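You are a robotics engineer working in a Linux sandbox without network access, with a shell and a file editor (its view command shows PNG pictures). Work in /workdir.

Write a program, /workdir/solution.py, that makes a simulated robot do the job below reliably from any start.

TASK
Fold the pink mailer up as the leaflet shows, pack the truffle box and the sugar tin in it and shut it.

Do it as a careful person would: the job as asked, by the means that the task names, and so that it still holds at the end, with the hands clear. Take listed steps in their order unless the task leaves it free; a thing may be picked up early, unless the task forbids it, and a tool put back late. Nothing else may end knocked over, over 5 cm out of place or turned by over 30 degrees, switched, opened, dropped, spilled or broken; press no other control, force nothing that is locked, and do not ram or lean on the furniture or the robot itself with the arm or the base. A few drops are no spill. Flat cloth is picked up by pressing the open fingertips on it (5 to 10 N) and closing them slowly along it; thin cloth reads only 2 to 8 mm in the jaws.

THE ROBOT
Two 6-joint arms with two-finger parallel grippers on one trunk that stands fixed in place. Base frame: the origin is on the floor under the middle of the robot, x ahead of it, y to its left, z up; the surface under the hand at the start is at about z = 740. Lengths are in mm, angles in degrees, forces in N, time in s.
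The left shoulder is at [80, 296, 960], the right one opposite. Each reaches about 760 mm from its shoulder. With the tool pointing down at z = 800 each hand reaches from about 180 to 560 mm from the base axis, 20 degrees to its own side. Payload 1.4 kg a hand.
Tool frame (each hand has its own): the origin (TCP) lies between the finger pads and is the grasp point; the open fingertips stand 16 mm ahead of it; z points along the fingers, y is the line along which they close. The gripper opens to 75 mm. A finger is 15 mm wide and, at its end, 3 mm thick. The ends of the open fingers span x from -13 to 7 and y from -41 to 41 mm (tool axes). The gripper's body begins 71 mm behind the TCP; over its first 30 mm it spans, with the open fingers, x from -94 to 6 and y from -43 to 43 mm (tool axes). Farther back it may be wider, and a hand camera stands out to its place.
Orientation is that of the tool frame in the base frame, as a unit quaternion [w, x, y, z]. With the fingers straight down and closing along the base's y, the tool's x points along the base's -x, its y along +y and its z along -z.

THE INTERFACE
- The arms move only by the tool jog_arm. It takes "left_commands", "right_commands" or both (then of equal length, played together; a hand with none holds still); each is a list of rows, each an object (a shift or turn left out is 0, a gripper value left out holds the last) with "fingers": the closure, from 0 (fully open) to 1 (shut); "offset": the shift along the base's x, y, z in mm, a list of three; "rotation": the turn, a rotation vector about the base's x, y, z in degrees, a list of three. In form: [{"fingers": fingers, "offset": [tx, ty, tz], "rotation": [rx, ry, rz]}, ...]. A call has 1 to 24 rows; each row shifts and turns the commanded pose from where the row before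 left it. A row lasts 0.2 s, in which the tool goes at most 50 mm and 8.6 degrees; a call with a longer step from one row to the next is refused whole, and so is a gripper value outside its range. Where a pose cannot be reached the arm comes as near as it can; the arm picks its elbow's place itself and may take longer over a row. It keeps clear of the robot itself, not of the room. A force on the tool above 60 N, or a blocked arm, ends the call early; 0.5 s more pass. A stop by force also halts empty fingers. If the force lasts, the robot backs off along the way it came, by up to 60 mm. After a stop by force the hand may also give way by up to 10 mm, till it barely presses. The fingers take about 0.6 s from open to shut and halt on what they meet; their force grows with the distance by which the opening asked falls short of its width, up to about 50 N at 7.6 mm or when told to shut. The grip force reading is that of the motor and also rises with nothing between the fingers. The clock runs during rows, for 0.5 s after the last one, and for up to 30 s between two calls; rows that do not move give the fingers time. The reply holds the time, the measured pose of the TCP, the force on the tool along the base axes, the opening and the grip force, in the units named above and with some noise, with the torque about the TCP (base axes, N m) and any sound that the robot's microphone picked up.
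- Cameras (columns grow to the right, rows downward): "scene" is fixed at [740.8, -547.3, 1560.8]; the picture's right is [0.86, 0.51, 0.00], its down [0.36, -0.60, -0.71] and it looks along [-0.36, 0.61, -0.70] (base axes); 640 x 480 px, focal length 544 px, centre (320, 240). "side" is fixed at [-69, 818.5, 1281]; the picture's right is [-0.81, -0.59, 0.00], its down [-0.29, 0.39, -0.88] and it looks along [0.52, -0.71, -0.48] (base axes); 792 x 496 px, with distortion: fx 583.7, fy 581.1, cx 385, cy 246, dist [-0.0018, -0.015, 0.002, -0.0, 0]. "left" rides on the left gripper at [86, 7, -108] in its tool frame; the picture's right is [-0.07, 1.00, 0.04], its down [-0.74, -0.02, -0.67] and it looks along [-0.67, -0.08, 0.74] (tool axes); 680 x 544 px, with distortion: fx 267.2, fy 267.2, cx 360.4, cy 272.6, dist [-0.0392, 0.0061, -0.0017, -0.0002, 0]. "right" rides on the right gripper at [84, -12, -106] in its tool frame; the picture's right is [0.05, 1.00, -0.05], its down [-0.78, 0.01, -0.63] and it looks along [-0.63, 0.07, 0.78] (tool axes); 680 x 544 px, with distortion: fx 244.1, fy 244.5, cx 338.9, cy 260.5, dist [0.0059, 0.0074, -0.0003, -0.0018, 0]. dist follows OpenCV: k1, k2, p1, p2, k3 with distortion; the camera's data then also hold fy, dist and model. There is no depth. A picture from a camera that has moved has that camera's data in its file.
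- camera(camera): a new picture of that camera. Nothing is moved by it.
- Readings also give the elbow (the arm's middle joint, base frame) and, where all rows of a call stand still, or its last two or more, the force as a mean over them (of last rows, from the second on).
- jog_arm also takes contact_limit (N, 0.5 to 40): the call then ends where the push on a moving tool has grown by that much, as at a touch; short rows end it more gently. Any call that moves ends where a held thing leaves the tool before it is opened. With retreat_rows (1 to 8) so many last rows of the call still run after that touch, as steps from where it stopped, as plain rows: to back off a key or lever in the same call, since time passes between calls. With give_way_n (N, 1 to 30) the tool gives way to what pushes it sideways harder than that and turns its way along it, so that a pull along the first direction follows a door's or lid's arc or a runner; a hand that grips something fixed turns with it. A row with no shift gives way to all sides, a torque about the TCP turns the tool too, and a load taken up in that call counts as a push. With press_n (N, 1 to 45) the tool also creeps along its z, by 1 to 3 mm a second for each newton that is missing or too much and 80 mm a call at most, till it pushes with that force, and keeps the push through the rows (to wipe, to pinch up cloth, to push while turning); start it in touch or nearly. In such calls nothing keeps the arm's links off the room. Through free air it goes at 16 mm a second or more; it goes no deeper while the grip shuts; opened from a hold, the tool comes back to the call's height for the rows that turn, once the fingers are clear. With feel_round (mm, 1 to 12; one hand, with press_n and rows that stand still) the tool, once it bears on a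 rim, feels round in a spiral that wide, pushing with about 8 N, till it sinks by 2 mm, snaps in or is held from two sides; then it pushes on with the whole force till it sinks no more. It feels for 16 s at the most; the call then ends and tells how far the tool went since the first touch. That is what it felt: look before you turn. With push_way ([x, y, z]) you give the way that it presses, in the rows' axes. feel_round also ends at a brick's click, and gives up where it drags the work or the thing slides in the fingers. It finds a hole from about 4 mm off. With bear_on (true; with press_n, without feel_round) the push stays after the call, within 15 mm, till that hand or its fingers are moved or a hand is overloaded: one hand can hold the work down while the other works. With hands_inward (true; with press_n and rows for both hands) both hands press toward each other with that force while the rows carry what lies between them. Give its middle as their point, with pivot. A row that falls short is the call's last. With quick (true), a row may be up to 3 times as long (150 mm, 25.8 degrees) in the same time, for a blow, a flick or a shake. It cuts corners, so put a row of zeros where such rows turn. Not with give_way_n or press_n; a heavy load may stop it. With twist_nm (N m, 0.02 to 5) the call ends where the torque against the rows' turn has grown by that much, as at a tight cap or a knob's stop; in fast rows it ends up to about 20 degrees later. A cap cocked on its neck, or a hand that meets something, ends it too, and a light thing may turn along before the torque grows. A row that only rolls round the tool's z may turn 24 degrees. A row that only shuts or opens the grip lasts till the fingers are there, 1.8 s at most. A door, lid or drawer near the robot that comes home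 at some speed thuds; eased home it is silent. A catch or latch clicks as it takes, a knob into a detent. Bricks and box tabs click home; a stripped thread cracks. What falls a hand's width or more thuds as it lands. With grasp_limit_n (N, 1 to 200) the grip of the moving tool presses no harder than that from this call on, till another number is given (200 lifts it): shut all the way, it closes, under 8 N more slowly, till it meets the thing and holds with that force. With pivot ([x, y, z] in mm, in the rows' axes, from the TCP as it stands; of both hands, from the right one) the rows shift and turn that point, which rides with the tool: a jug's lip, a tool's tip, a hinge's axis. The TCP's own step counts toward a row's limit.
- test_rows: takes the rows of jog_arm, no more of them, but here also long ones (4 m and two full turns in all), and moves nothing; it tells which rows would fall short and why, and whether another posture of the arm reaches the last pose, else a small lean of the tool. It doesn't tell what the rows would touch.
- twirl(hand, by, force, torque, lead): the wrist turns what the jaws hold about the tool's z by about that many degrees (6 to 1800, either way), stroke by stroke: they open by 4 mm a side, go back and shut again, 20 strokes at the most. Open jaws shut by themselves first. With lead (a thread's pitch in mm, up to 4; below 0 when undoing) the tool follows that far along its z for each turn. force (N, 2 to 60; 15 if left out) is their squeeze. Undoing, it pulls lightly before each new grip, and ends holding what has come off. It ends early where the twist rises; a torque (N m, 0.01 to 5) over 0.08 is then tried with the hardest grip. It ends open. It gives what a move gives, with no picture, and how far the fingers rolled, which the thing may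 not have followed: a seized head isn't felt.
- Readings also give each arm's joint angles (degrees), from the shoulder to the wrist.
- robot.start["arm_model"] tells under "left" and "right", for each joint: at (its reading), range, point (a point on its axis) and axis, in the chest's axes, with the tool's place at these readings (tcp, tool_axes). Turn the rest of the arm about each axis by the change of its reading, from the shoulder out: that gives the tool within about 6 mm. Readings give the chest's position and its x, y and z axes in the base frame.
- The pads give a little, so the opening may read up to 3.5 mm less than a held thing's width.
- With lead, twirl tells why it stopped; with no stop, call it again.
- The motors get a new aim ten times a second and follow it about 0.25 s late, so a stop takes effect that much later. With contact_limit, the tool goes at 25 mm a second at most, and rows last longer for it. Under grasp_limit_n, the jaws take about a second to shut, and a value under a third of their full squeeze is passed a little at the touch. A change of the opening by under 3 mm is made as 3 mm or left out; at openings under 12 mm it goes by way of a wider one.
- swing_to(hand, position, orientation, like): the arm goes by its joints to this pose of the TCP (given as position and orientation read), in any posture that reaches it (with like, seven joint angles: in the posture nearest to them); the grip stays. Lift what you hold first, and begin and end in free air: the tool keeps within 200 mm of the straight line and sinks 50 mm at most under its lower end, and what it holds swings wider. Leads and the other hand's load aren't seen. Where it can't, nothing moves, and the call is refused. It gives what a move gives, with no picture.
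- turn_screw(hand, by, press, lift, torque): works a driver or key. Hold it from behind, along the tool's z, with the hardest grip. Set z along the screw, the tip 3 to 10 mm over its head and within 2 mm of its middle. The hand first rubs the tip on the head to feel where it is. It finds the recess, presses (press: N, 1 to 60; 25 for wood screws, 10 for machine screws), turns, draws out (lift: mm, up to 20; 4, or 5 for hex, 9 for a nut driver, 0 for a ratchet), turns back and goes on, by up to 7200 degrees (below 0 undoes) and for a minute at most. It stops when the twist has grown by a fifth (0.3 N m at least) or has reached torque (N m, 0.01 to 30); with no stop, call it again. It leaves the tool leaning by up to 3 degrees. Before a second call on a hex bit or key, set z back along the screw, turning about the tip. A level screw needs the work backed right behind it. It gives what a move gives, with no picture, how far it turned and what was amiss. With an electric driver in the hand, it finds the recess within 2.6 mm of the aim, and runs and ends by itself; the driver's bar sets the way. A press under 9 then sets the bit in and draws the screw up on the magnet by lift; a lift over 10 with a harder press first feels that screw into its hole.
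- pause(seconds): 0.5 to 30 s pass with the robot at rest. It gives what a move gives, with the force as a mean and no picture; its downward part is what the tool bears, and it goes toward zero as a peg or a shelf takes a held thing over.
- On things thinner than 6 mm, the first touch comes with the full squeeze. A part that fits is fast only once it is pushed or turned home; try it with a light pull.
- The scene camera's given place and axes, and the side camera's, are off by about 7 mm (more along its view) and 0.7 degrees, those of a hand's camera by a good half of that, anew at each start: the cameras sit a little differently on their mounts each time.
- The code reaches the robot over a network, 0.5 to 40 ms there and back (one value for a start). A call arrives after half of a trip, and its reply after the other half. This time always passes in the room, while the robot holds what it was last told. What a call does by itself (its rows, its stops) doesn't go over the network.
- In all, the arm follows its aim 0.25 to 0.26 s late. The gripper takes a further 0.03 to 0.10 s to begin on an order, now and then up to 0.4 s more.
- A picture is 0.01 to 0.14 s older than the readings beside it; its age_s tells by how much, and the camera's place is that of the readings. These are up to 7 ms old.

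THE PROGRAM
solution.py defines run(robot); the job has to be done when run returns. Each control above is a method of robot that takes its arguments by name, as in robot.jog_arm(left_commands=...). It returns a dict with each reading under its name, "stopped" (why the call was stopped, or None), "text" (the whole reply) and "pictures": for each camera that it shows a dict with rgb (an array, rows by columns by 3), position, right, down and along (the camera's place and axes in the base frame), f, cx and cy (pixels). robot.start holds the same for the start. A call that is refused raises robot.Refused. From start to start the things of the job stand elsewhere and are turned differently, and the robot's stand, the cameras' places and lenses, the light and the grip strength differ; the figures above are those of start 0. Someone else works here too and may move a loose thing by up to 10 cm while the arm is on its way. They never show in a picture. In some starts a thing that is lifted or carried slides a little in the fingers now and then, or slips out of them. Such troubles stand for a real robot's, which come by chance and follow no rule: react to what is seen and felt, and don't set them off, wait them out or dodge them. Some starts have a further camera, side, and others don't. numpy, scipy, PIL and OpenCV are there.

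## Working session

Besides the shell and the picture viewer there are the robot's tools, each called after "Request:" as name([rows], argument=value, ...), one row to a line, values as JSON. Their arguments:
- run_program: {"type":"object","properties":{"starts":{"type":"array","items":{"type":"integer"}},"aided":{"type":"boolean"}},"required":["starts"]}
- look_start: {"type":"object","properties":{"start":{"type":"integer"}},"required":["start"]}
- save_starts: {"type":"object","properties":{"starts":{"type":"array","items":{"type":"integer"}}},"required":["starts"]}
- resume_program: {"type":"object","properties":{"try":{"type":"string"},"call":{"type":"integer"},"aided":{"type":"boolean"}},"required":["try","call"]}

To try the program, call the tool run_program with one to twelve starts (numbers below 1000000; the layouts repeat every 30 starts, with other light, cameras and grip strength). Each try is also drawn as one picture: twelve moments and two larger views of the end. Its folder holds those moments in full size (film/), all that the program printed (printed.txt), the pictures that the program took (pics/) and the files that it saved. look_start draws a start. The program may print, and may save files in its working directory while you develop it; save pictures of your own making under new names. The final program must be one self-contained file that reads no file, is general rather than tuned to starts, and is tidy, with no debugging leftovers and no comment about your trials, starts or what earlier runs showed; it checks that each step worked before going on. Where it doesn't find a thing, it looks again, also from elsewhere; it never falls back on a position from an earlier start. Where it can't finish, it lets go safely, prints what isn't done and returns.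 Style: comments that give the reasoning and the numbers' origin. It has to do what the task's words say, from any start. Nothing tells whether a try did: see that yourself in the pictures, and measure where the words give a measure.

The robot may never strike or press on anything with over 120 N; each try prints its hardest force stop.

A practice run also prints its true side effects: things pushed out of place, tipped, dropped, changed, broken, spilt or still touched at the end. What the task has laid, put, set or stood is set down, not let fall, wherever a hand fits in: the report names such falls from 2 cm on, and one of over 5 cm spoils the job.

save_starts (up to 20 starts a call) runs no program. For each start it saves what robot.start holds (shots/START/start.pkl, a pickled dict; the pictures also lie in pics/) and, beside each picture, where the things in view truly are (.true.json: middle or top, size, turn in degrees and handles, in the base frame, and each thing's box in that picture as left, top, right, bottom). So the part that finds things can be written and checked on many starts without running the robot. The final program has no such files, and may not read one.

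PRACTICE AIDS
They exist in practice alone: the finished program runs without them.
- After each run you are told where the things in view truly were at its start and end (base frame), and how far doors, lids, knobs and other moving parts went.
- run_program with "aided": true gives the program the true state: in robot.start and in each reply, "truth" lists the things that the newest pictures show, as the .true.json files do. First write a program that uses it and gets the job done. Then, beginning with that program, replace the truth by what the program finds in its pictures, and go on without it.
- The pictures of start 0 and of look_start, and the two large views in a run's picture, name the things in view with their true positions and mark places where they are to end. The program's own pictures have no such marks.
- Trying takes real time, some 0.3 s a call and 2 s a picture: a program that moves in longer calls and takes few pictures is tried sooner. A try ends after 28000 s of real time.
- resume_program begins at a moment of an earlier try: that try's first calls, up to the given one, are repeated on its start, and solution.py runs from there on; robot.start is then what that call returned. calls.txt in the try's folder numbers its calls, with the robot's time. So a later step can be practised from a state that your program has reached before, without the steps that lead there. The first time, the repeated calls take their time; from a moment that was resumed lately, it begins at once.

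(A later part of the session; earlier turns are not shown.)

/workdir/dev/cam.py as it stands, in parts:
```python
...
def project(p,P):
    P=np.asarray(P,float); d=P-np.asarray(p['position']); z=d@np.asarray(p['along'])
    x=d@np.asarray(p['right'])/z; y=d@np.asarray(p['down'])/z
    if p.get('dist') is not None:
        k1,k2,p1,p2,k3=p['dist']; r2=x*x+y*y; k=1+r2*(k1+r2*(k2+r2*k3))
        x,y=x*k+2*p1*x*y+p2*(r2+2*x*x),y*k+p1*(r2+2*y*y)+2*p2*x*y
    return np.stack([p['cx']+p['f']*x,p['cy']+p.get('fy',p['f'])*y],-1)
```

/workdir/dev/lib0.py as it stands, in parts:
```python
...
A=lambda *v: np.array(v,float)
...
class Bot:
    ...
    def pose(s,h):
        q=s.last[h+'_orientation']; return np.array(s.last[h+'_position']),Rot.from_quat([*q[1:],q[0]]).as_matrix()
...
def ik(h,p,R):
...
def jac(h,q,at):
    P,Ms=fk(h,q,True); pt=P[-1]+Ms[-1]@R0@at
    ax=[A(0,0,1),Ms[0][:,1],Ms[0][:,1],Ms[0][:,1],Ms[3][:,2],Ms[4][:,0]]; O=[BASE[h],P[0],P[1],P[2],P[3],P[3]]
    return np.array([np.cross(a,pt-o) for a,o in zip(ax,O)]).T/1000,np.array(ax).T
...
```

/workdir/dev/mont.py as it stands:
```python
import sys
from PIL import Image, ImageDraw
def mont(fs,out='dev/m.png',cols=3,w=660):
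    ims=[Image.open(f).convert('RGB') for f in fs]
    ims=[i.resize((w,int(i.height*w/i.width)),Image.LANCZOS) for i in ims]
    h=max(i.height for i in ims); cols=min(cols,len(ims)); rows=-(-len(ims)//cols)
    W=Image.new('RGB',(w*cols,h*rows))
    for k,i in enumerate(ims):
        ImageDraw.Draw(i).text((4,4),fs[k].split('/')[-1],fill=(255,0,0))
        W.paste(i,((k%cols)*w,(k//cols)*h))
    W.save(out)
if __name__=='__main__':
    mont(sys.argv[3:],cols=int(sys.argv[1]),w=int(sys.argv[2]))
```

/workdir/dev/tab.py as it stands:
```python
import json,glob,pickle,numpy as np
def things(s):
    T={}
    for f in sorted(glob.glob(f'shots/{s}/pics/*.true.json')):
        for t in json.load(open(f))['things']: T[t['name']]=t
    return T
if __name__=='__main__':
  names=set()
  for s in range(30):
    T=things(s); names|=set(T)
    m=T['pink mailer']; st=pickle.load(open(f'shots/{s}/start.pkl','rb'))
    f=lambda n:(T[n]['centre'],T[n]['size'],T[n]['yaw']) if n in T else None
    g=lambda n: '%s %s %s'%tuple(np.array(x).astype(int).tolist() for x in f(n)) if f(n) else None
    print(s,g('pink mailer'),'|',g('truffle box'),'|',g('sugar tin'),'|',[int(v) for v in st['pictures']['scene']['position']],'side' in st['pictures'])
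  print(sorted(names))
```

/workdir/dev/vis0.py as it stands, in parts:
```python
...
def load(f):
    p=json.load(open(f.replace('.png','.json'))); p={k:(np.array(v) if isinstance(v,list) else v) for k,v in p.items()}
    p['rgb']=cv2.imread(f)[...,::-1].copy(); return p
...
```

View /workdir/dev/leaf.png

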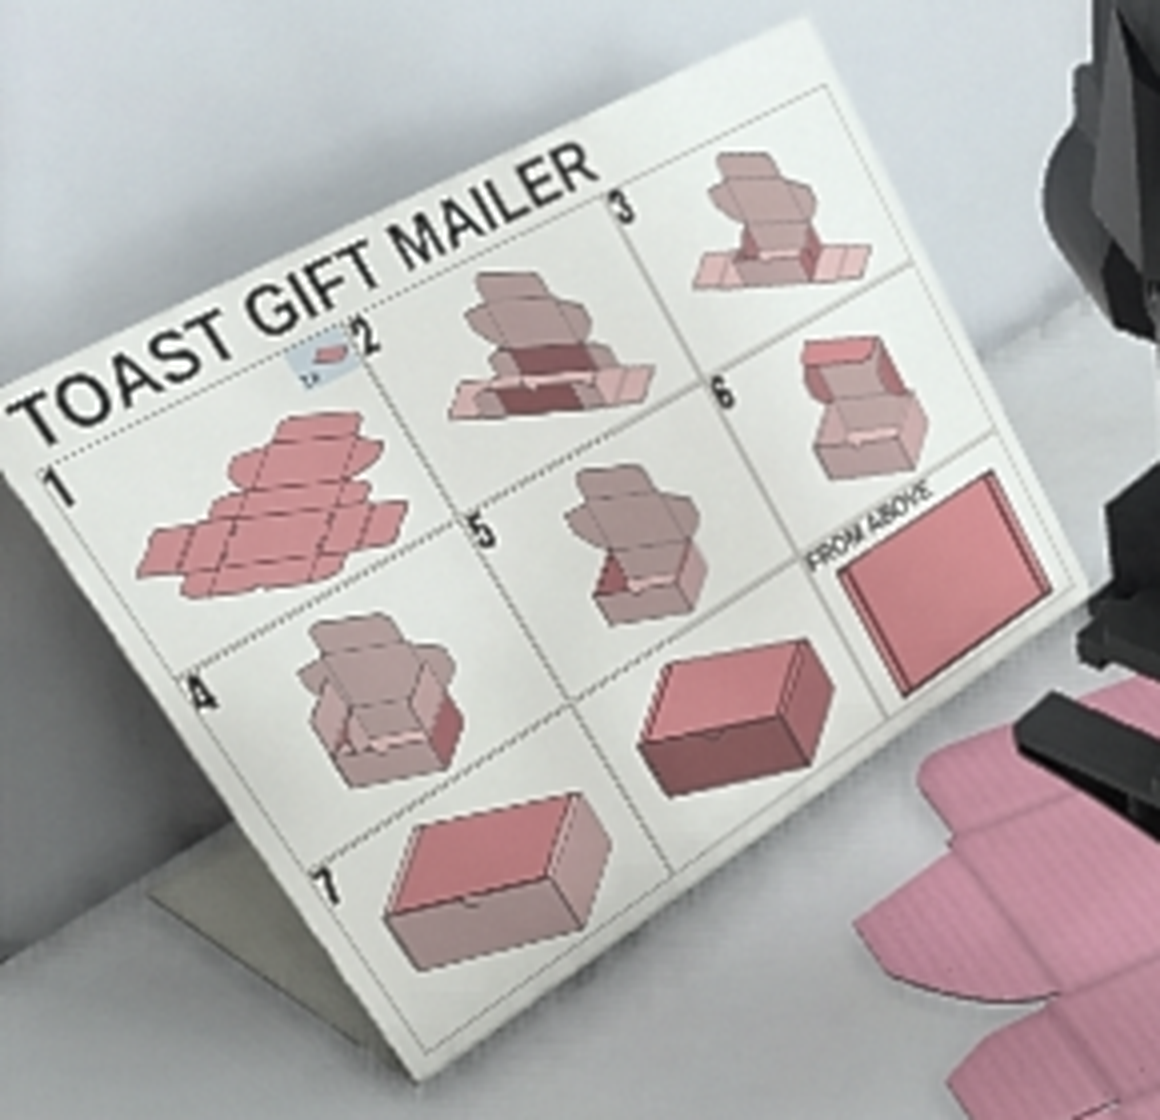

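View /workdir/dev/sheet0.png

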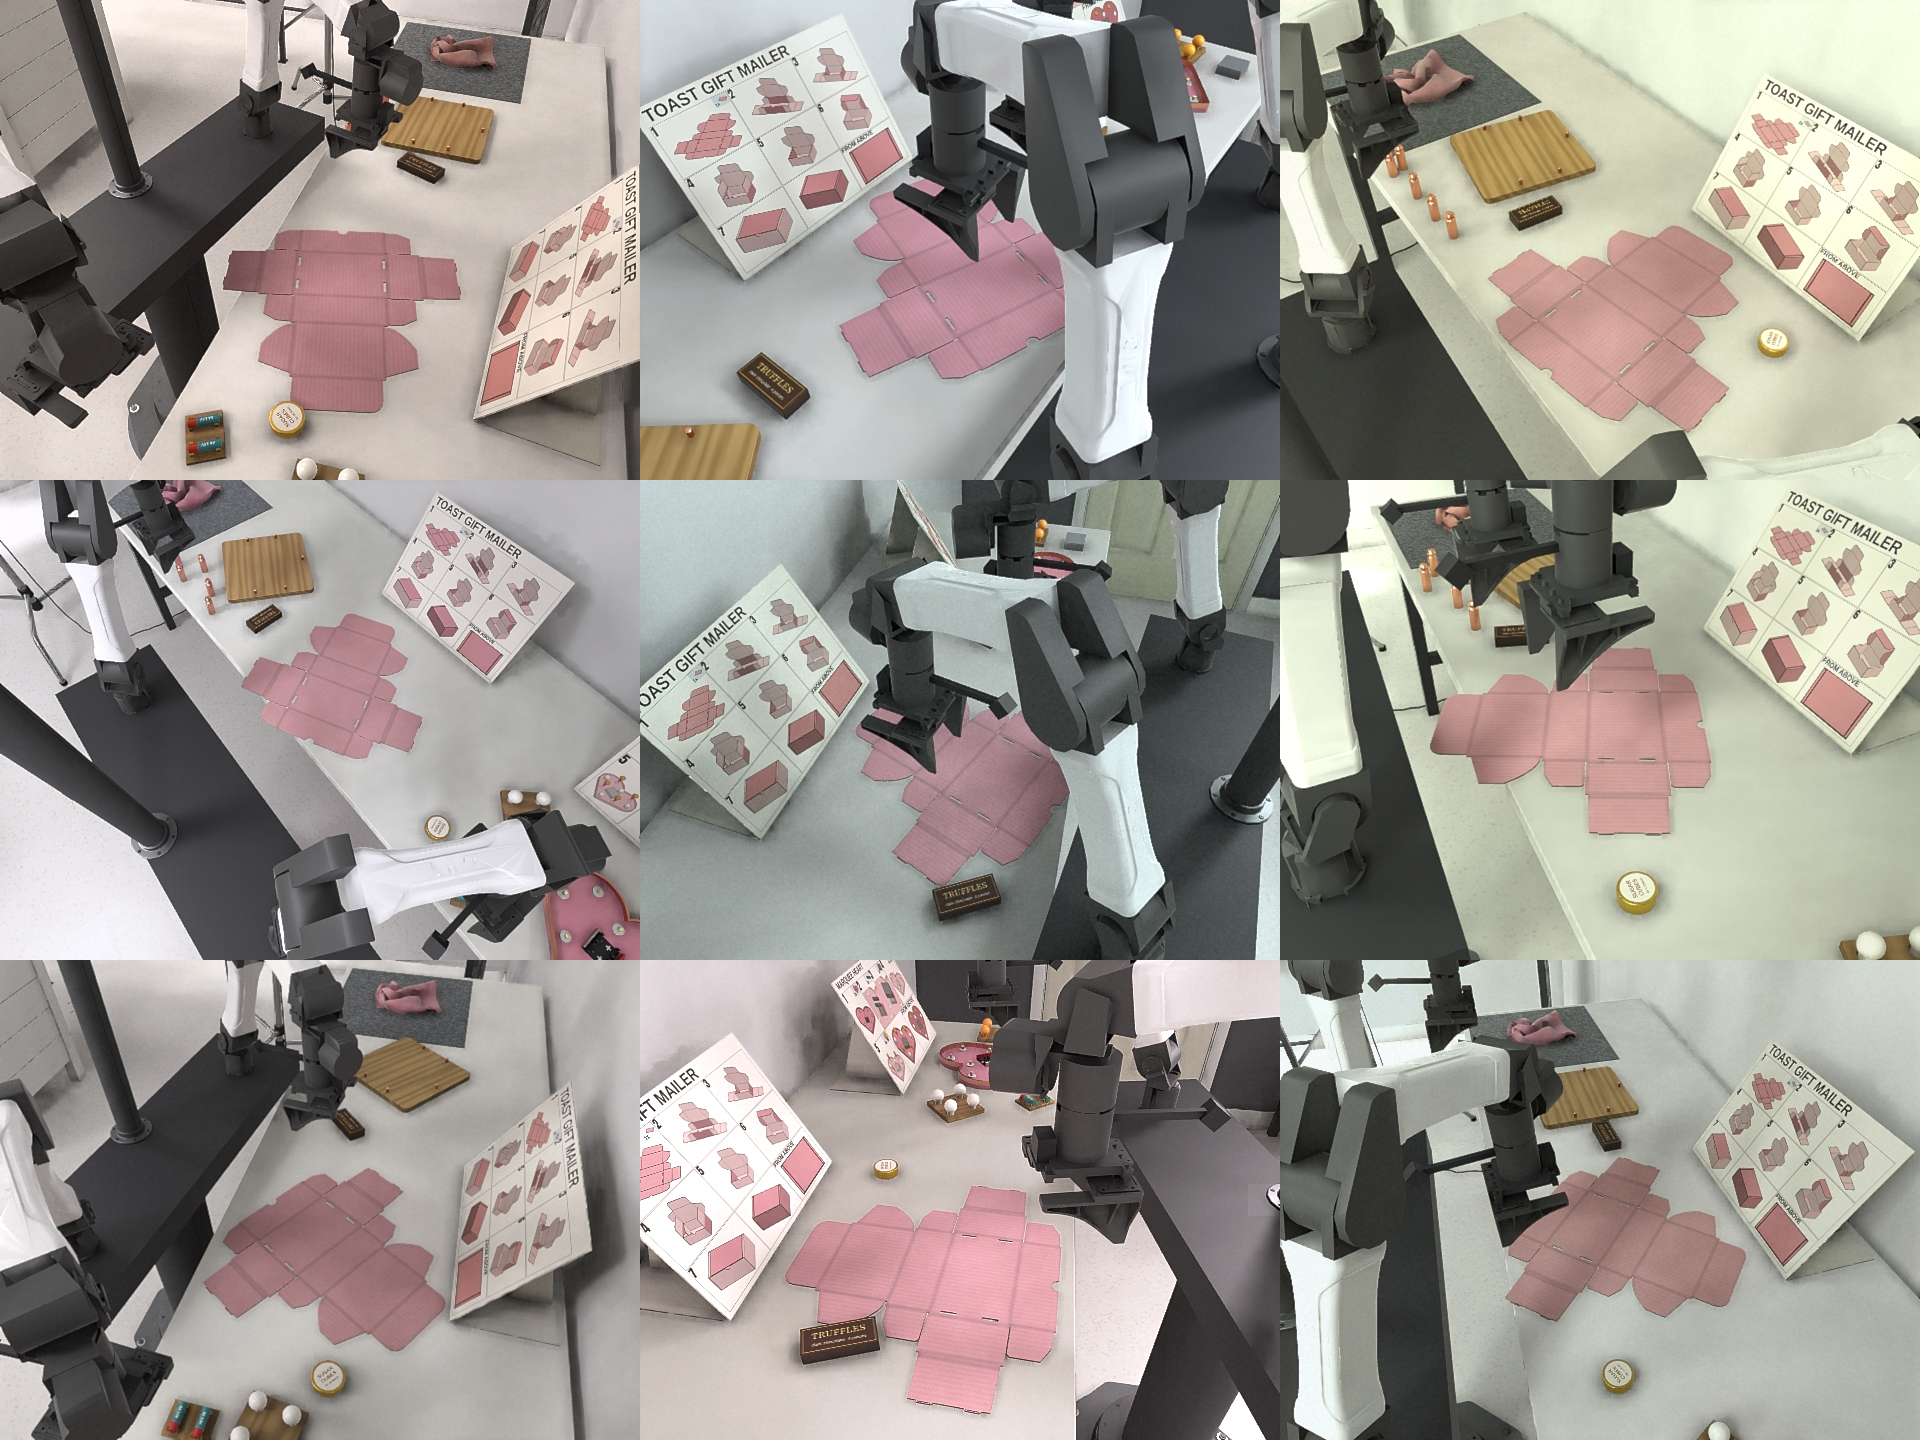

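```bash
cd /workdir
cat dev/cal1.py dev/e_cal.py dev/geo.py | cut -c1-260; ls runs/013_start7/pics | head -20; cat runs/013_start7/pics/*right.json | head -c 900; python dev/mont.py 2 680 $(ls runs/013_start7/pics/*right.png | sed -n '3p') $(ls runs/019_start7/pics/*right.png | sed -n '5p')
```

```text
import sys; sys.path.insert(0,'dev')
from vis0 import *
for run in sys.argv[1:]:
  m,out=pickle.load(open(run+'/cal.pkl','rb')); c0=np.array(m['centre']); R0_=Rz(m['yaw']); res=[]; prev=None
  for h,F,q,qc,(P,R),f,p,tm in out:
    cands=[]
    for init,rg in [((c0,R0_),(30,20,12,8,5,3,3))]+([(prev,(12,8,5,3,3,3))] if prev else []):
        try: cands.append(fit(p,*init,ranges=rg))
        except Exception as e: pass
    c,Q,e,n=max(cands,key=lambda v:v[3]/(.3+v[2])); prev=(c,Q)
    E=R0_@Q.T; Pt=E@(P-c)+c0; Rt=E@R
    res.append(dict(h=h,F=F,q=q,qc=qc,P=P,R=R,f=f,Pt=Pt,Rt=Rt,e=e,n=n,c=c,Q=Q))
  pickle.dump(res,open(run+'/res.pkl','wb'))
def jmove(b,h,pose):
    q0=ik(h,*b.cmd[h])[0]; q1=ik(h,*pose)[0]; n=int(np.abs(q1-q0).max()/15)+1
    return b.move(**{h:[fk(h,q0+(q1-q0)*(i+1)/n) for i in range(n)]},v=45,w=8,hold=2)
def run(robot):
    b=Bot(robot); rng=np.random.default_rng(1)
    m=[t for t in robot.start['truth'] if t['name']=='pink mailer'][0]; B=Box(np.array(m['centre'])-A(0,0,1.5),m['yaw'])
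    D=frame(A(0,0,-1),x=A(-1,0,0)); park={'left':(A(300,450,980),D),'right':(A(300,-450,980),D)}
    b.move(**park); out=[]
    for h in park:
        n=0
        while n<26:
            a=rng.uniform(0,360); R=rot(A(cd(a),sd(a),0),rng.uniform(0,55))@Rz(rng.uniform(-150,150))@D
            al=R@A(-.65,0,.76)
            if al[2]>-.6: continue
            C=B.P(0,50,0)+rng.normal(0,30,3)-al*rng.uniform(280,380); P=C-R@A(86,0,-108)
            q,mg=ik(h,P,R)
            if mg<8 or P[2]<880 or P[0]>600 or fk(h,q,True)[0][3][0]<280 or P[0]<260: continue
            jmove(b,h,(P,R)); out.append((h,'free',joints(h,b.last),ik(h,*b.cmd[h])[0],b.pose(h),b.force(h),b.pic(h),b.truth.get('pink mailer'))); n+=1
        s=-1 if h=='left' else 1
        R=frame(A(0,0,-1),x=B.D(s,-.5,0)); P=B.P(s*200,-90,0)
        jmove(b,h,tip(P+A(0,0,120),R)); b.move(grip={h:0}); z=touch(b,h,tip(P,R))
        for F in [(0,0,-1),(0,0,-4),(0,0,-12),(0,0,-12),(1,0,-12),(2,0,-12),(4,0,-12),(0,0,-12),(-1,0,-12),(-2,0,-12),(-4,0,-12),(0,0,-12),(0,1,-12),(0,2,-12),(0,4,-12),(0,0,-12),(0,-1,-12),(0,-2,-12),(0,-4,-12),(0,0,-12),(0,0,-4),(0,0,4)]:
            b.move(**{h:loaded(h,tip(P+A(0,0,z),R),A(*F))},v=10,hold=2)
            out.append((h,F,joints(h,b.last),ik(h,*b.cmd[h])[0],b.pose(h),b.force(h),b.pic(h),b.truth.get('pink mailer')))
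        b.rel(h,A(0,0,100)); jmove(b,h,park[h])
    pickle.dump((m,out),open('cal.pkl','wb'))
import sys; sys.path.insert(0,'dev')
from tab import *
from collections import defaultdict
A=defaultdict(list)
for s in range(30):
    T=things(s); m=T['pink mailer']; a=np.radians(m['yaw']); R=np.array([[np.cos(a),-np.sin(a),0],[np.sin(a),np.cos(a),0],[0,0,1]]); c=np.array(m['centre'])
    for n,t in T.items():
        if n.startswith('pink mailer '):
            for k in ('centre','pivot','top'):
                if k in t: A[n,k].append(R.T@(np.array(t[k])-c))
            if 'axis' in t: A[n,'axis'].append(R.T@np.array(t['axis'])); A[n,'so'].append(t['shut_open']+[t['now']])
            if 'handles' in t: A[n,'h'].append(R.T@(np.array(t['handles'][0])-c))
            if 'size' in t: A[n,'size'].append(t['size'])
for k in sorted(A): print(k,len(A[k]),np.round(np.mean(A[k],0),1),np.round(np.std(A[k],0),1))
000_left.json
000_left.png
000_right.json
000_right.png
000_scene.json
000_scene.png
000_side.json
000_side.png
004_left.json
004_left.png
006_left.json
006_left.png
008_left.json
008_left.png
011_left.json
011_left.png
013_left.json
013_left.png
015_left.json
015_left.png
{"position": [233.8, -553.3, 1056.3], "right": [-0.1387, 0.9849, -0.1038], "down": [0.7672, 0.1731, 0.6176], "along": [0.6262, 0.0059, -0.7797], "f": 300.9, "cx": 329.0, "cy": 264.5, "fy": 301.3, "dist": [-0.0279, -0.0029, -0.0001, -0.0002, 0], "model": "radial", "age_s": 0.091}{"position": [384.4, -32.7, 1073.1], "right": [0.578, 0.7931, 0.1921], "down": [0.77, -0.6081, 0.1931], "along": [0.27, 0.0364, -0.9621], "f": 300.9, "cx": 329.0, "cy": 264.5, "fy": 301.3, "dist": [-0.0279, -0.0029, -0.0001, -0.0002, 0], "model": "radial", "age_s": 0.098}{"position": [223.7, -5.5, 1033.2], "right": [0.1151, 0.9933, -0.011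], "down": [0.7745, -0.0829, 0.6271], "along": [0.622, -0.0806, -0.7788], "f": 300.9, "cx": 329.0, "cy": 264.5, "fy": 301.3, "dist": [-0.0279, -0.0029, -0.0001, -0.0002, 0], "model": "radial", "age_s": 0.068}{"position": [477.3, -155.3, 1026.1], "right": [-0.8292, -0.4762, -0.2929
```

View /workdir/dev/m.png

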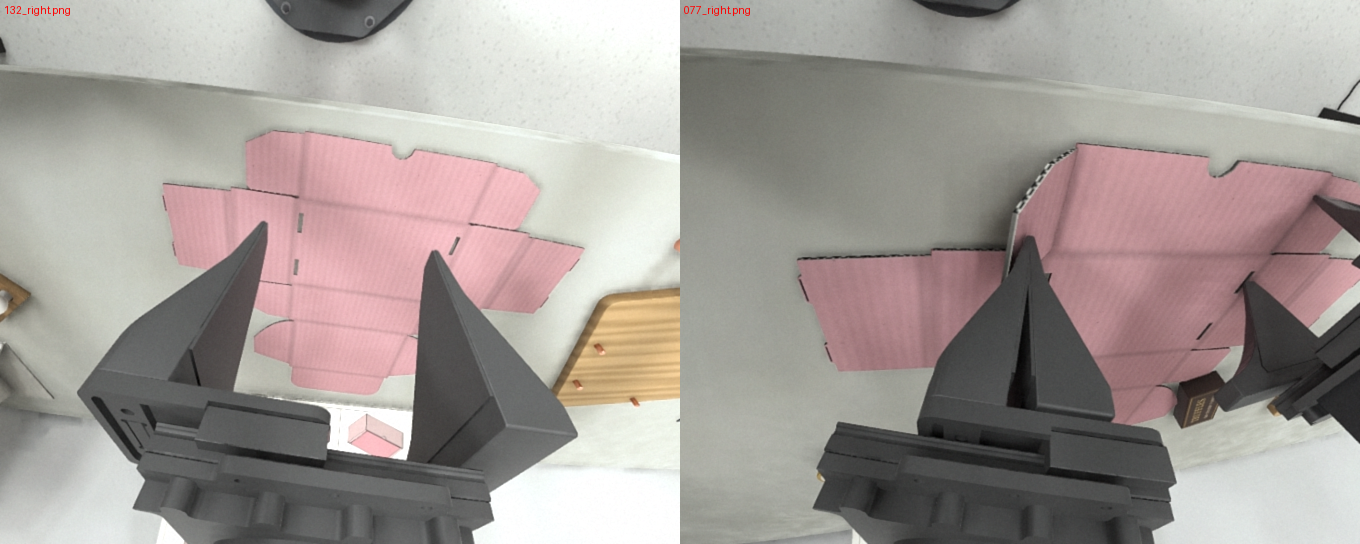

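```bash
cd /workdir; python - <<'E'
import sys; sys.path.insert(0,'dev')
from tab import *
from collections import Counter
C=Counter()
for s in range(30): C.update(n for n in things(s) if not n.startswith('pink mailer '))
print(C)
T=things(2)
for n,t in T.items():
    if not n.startswith('pink mailer '): print(t)
print(T['pink mailer lid'])
E
cat dev/rect.py | head -30
```

```text
Counter({'pink mailer': 30, 'truffle box': 30, 'sugar tin': 30, 'battery': 19, 'battery rest': 19, 'copper post': 16, 'white globe': 15, 'globe holder': 7, 'napkin holder': 6, 'marquee heart': 3})
{'name': 'pink mailer', 'centre': [419.0, 180.0, 744.0], 'size': [186.0, 118.0, 3.0], 'yaw': -77.0, 'tilt': 0, 'foot_top_z': [742.0, 745.0], 'box': [327, 309, 403, 355]}
{'name': 'truffle box', 'centre': [478.0, 496.0, 753.0], 'size': [100.0, 44.0, 22.0], 'yaw': -2.0, 'tilt': 0, 'foot_top_z': [742.0, 764.0], 'box': [388, 264, 436, 281]}
{'name': 'sugar tin', 'centre': [639.0, -12.0, 752.0], 'size': [50.0, 50.0, 18.0], 'yaw': 31.0, 'tilt': 0, 'foot_top_z': [742.0, 761.0], 'box': [476, 370, 513, 398]}
{'name': 'battery', 'centre': [437.0, -368.0, 757.0], 'size': [48.0, 14.0, 14.0], 'yaw': -131.0, 'tilt': 3, 'foot_top_z': [750.0, 764.0]}
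{'name': 'battery rest', 'centre': [422.0, -355.0, 750.0], 'size': [57.0, 76.0, 15.0], 'yaw': -131.0, 'tilt': 0, 'foot_top_z': [742.0, 757.0]}
{'name': 'copper post', 'centre': [304.0, 693.0, 773.0], 'size': [20.0, 20.0, 62.0], 'yaw': 24.0, 'tilt': 0, 'foot_top_z': [742.0, 804.0], 'box': [346, 226, 354, 252]}
{'name': 'white globe', 'centre': [597.0, -352.0, 767.0], 'size': [28.0, 28.0, 38.0], 'yaw': -54.0, 'tilt': 0, 'foot_top_z': [748.0, 787.0]}
{'name': 'globe holder', 'centre': [556.0, -345.0, 748.0], 'size': [99.0, 99.0, 11.0], 'yaw': -144.0, 'tilt': 0, 'foot_top_z': [742.0, 754.0], 'box': [389, 504, 447, 513]}
import sys; sys.path.insert(0,'dev')
from tab import *; from cam import *
ims=[]
for s,cn in [(7,'scene'),(12,'scene')]:
    T=things(s); m=T['pink mailer']; a=np.radians(m['yaw']); R=np.array([[np.cos(a),-np.sin(a),0],[np.sin(a),np.cos(a),0],[0,0,1]]); c=np.array(m['centre'])
    p=pickle.load(open(f'shots/{s}/start.pkl','rb'))['pictures'][cn]
    k=2
    X,Y=np.meshgrid(np.arange(-250*k,250*k)/k,np.arange(320*k,-150*k,-1)/k)
    P=np.stack([X,Y,0*X+1.5],-1)@R.T+c
    uv=project(p,P).astype(np.float32)
    im=cv2.remap(p['rgb'],uv[...,0],uv[...,1],cv2.INTER_CUBIC)
    ims.append(im)
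cv2.imwrite('dev/rect.png',np.hstack(ims)[...,::-1])Traceback (most recent call last):
  File "<stdin>", line 10, in <module>
KeyError: 'pink mailer lid'
```

```bash
cd /workdir; cat > dev/top.py <<'E'
import sys; sys.path.insert(0,'dev')
from tab import *; from cam import *; from vis0 import *
ims=[]; k=3.2
X,Y=np.meshgrid(np.arange(950,130,-k),np.arange(560,-440,-k),indexing='ij')
H=np.array([p for p in HALF if p]); H=np.r_[H,H[::-1]*[-1,1]]
for s in range(30):
    T=things(s); m=T['pink mailer']; pics=pickle.load(open(f'shots/{s}/start.pkl','rb'))['pictures']
    P=np.stack([X,Y,0*X+m['centre'][2]],-1); out=np.zeros(X.shape+(3,),np.uint8)
    for cn in ['side','scene','right','left']:
        if cn not in pics: continue
        p=pics[cn]; uv=project(p,P).astype(np.float32); d=P-np.array(p['position']); ok=(d@np.array(p['along']))/np.linalg.norm(d,axis=2)>.5
        im=cv2.remap(p['rgb'],uv[...,0],uv[...,1],cv2.INTER_LINEAR); g=cv2.erode(((im.max(2)>110)&ok).astype(np.uint8),np.ones((3,3)))>0
        if cn in('left','right'): g&=uv[...,1]<400
        out[g]=im[g]
    px=lambda x,y:(int((560-y)/k),int((950-x)/k))
    cv2.polylines(out,[np.array([px(385+y,-x) for x,y in H])],True,(0,0,255),1)
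    for n,t in T.items():
        if not n.startswith('pink'): cv2.circle(out,px(*t['centre'][:2]),int(t['size'][0]/2/k),(0,160,0),1)
    cv2.putText(out,str(s),(3,16),0,.6,(255,0,0),2); ims.append(out)
cv2.imwrite('dev/m.png',np.vstack([np.hstack(ims[i:i+6]) for i in range(0,30,6)])[...,::-1])
E
python dev/top.py
```

```text
(no output)
```

View /workdir/dev/m.png

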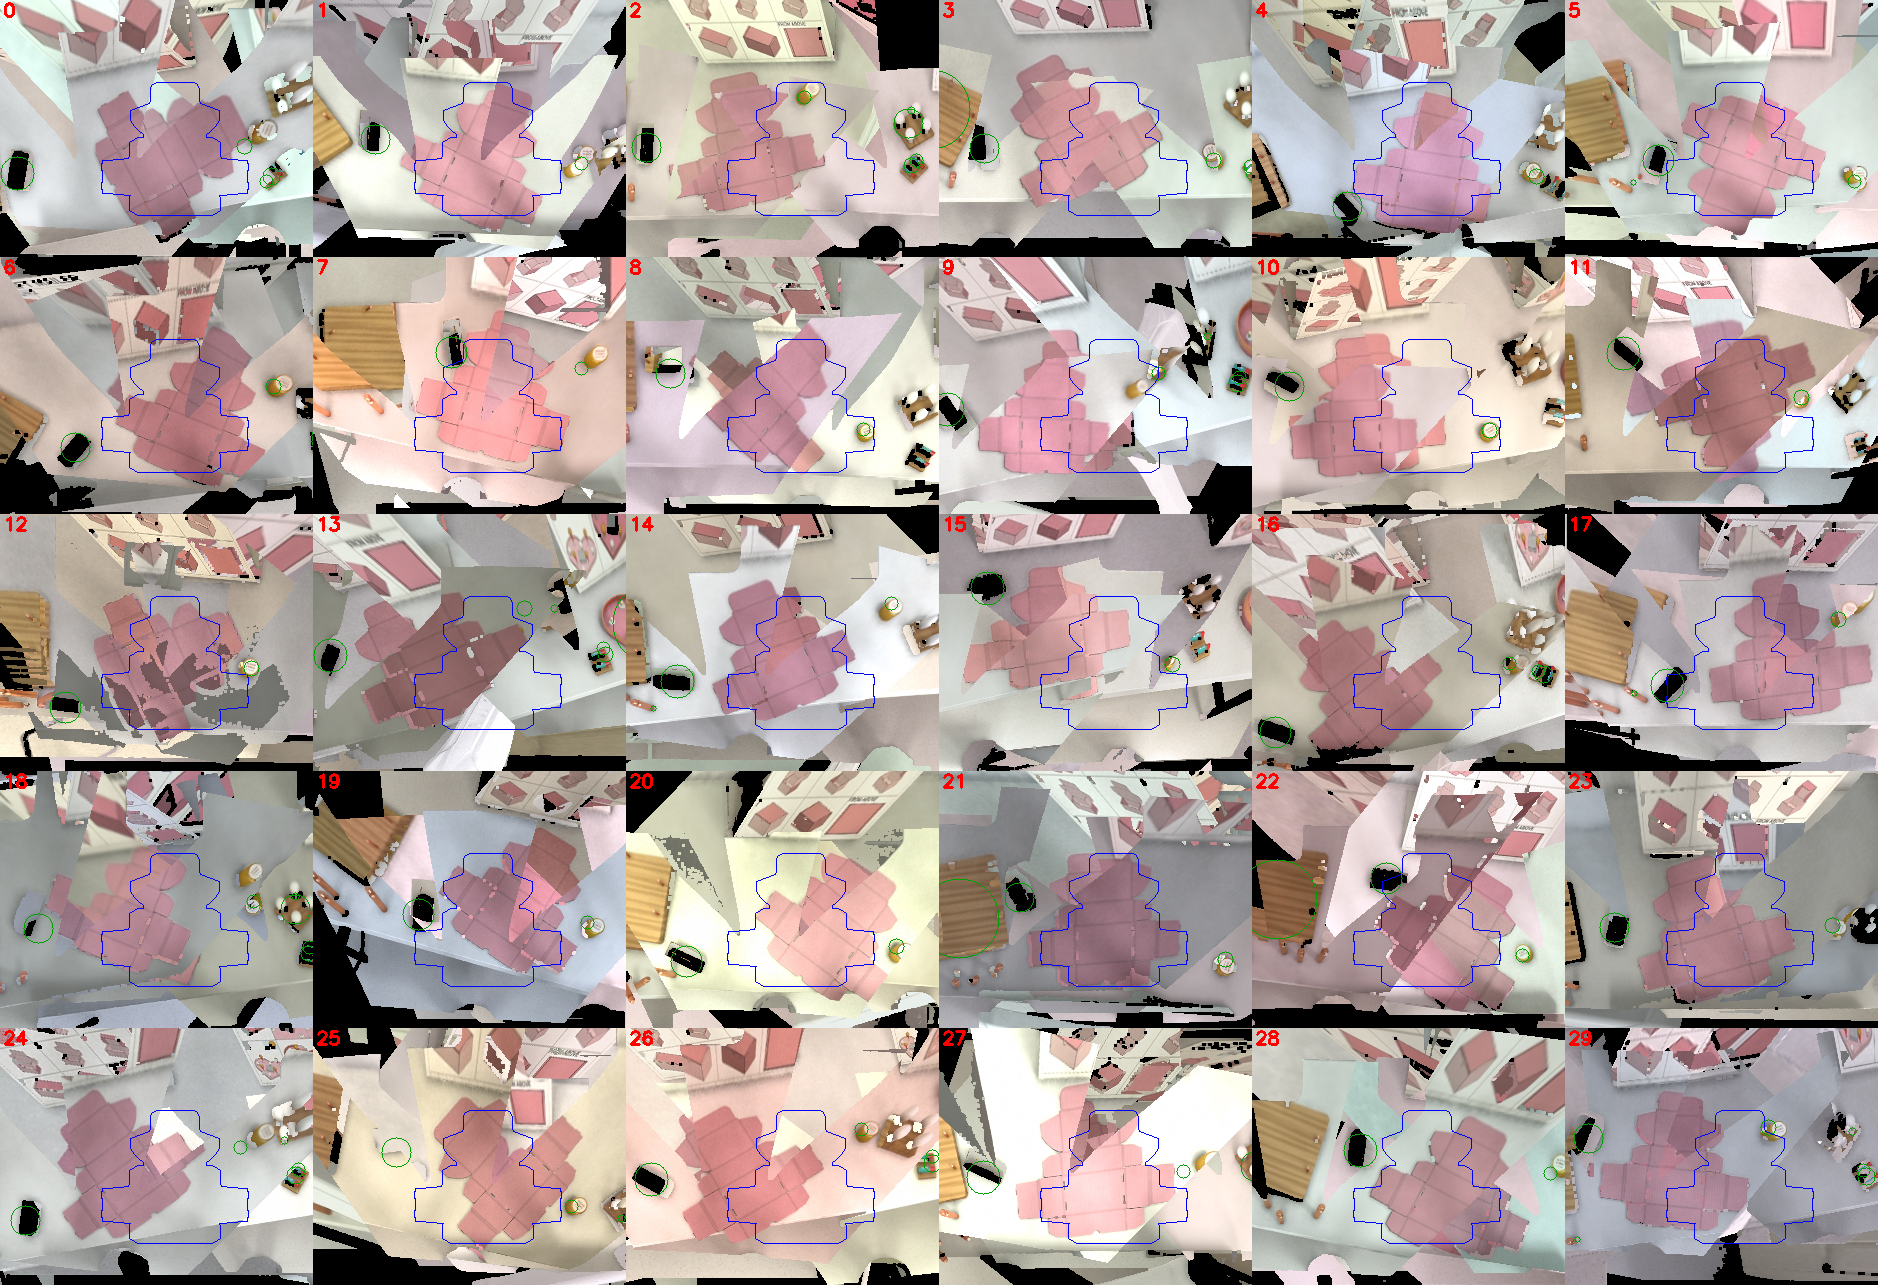

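```bash
cd /workdir; python - <<'E'
import sys; sys.path.insert(0,'dev')
from lib0 import *
np.set_printoptions(precision=2)
for run in ['runs/013_start7','runs/013_start21']:
    res=pickle.load(open(run+'/res.pkl','rb'))
    for h in('left','right'):
        r=[x for x in res if x['h']==h and x['F']=='free']
        qc=np.array([x['qc'] for x in r]); q=np.array([ik(h,x['P'],x['R'])[0] for x in r]); e=(qc-q)[1:]; d=np.diff(qc,axis=0)
        G=np.array([jac(h,x,A(-35,0,-110))[0].T@A(0,0,10) for x in q])[1:]
        print(run,h,'joint read vs ik',np.abs(np.array([x['q'] for x in r])-q).max(0))
        for j in range(6):
            k=np.abs(d[:,j])>3
            M=np.stack([np.sign(d[k,j]),G[k,j],1+0*d[k,j]],1); c=np.linalg.lstsq(M,e[k,j],rcond=None)[0]
            print('  j',j+1,'fric,grav,const',c,'rms',(M@c-e[k,j]).std().round(2),'raw',e[k,j].std().round(2),'G',G[:,j].mean().round(2))
E
```

```text
runs/013_start7 left joint read vs ik [0.09 0.18 0.32 0.27 0.14 0.18]
  j 1 fric,grav,const [ 0.1   0.   -0.01] rms 0.11 raw 0.15 G 0.0
  j 2 fric,grav,const [0.4  0.16 0.41] rms 0.32 raw 0.48 G -4.03
  j 3 fric,grav,const [0.16 0.95 2.79] rms 0.56 raw 0.61 G -2.6
  j 4 fric,grav,const [ 0.27 -0.57 -0.2 ] rms 0.37 raw 0.46 G -0.17
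  j 5 fric,grav,const [ 0.19  0.3  -0.01] rms 0.16 raw 0.29 G -0.03
  j 6 fric,grav,const [0.11 0.82 0.02] rms 0.2 raw 0.23 G -0.01
runs/013_start7 right joint read vs ik [0.07 0.13 0.15 0.17 0.14 0.14]
  j 1 fric,grav,const [0.15 0.   0.11] rms 0.13 raw 0.19 G 0.0
  j 2 fric,grav,const [0.47 0.35 1.06] rms 0.23 raw 0.49 G -4.05
  j 3 fric,grav,const [ 0.26 -0.    0.3 ] rms 0.31 raw 0.4 G -2.56
  j 4 fric,grav,const [ 0.24  0.4  -0.06] rms 0.21 raw 0.35 G -0.09
  j 5 fric,grav,const [ 0.3  -0.14 -0.01] rms 0.12 raw 0.3 G 0.07
  j 6 fric,grav,const [0.2  2.65 0.09] rms 0.2 raw 0.3 G 0.01
runs/013_start21 left joint read vs ik [0.07 0.15 0.18 0.17 0.1  0.12]
  j 1 fric,grav,const [0.14 0.   0.  ] rms 0.14 raw 0.2 G 0.0
  j 2 fric,grav,const [ 0.34  0.03 -0.19] rms 0.19 raw 0.39 G -3.74
  j 3 fric,grav,const [0.13 0.75 2.25] rms 0.3 raw 0.36 G -2.51
  j 4 fric,grav,const [ 0.37 -0.48 -0.22] rms 0.23 raw 0.41 G -0.06
  j 5 fric,grav,const [ 0.32 -0.26 -0.02] rms 0.15 raw 0.33 G -0.01
  j 6 fric,grav,const [ 0.23 -0.25 -0.02] rms 0.16 raw 0.28 G -0.0
runs/013_start21 right joint read vs ik [0.07 0.13 0.25 0.18 0.13 0.13]
  j 1 fric,grav,const [0.1  0.   0.08] rms 0.11 raw 0.15 G 0.0
  j 2 fric,grav,const [ 0.36 -0.04 -0.02] rms 0.15 raw 0.4 G -3.95
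  j 3 fric,grav,const [ 0.26 -0.07 -0.53] rms 0.29 raw 0.39 G -2.57
  j 4 fric,grav,const [0.25 0.54 0.27] rms 0.31 raw 0.46 G -0.14
  j 5 fric,grav,const [ 0.29 -0.16  0.03] rms 0.13 raw 0.3 G 0.08
  j 6 fric,grav,const [0.18 3.71 0.01] rms 0.14 raw 0.27 G 0.01
```

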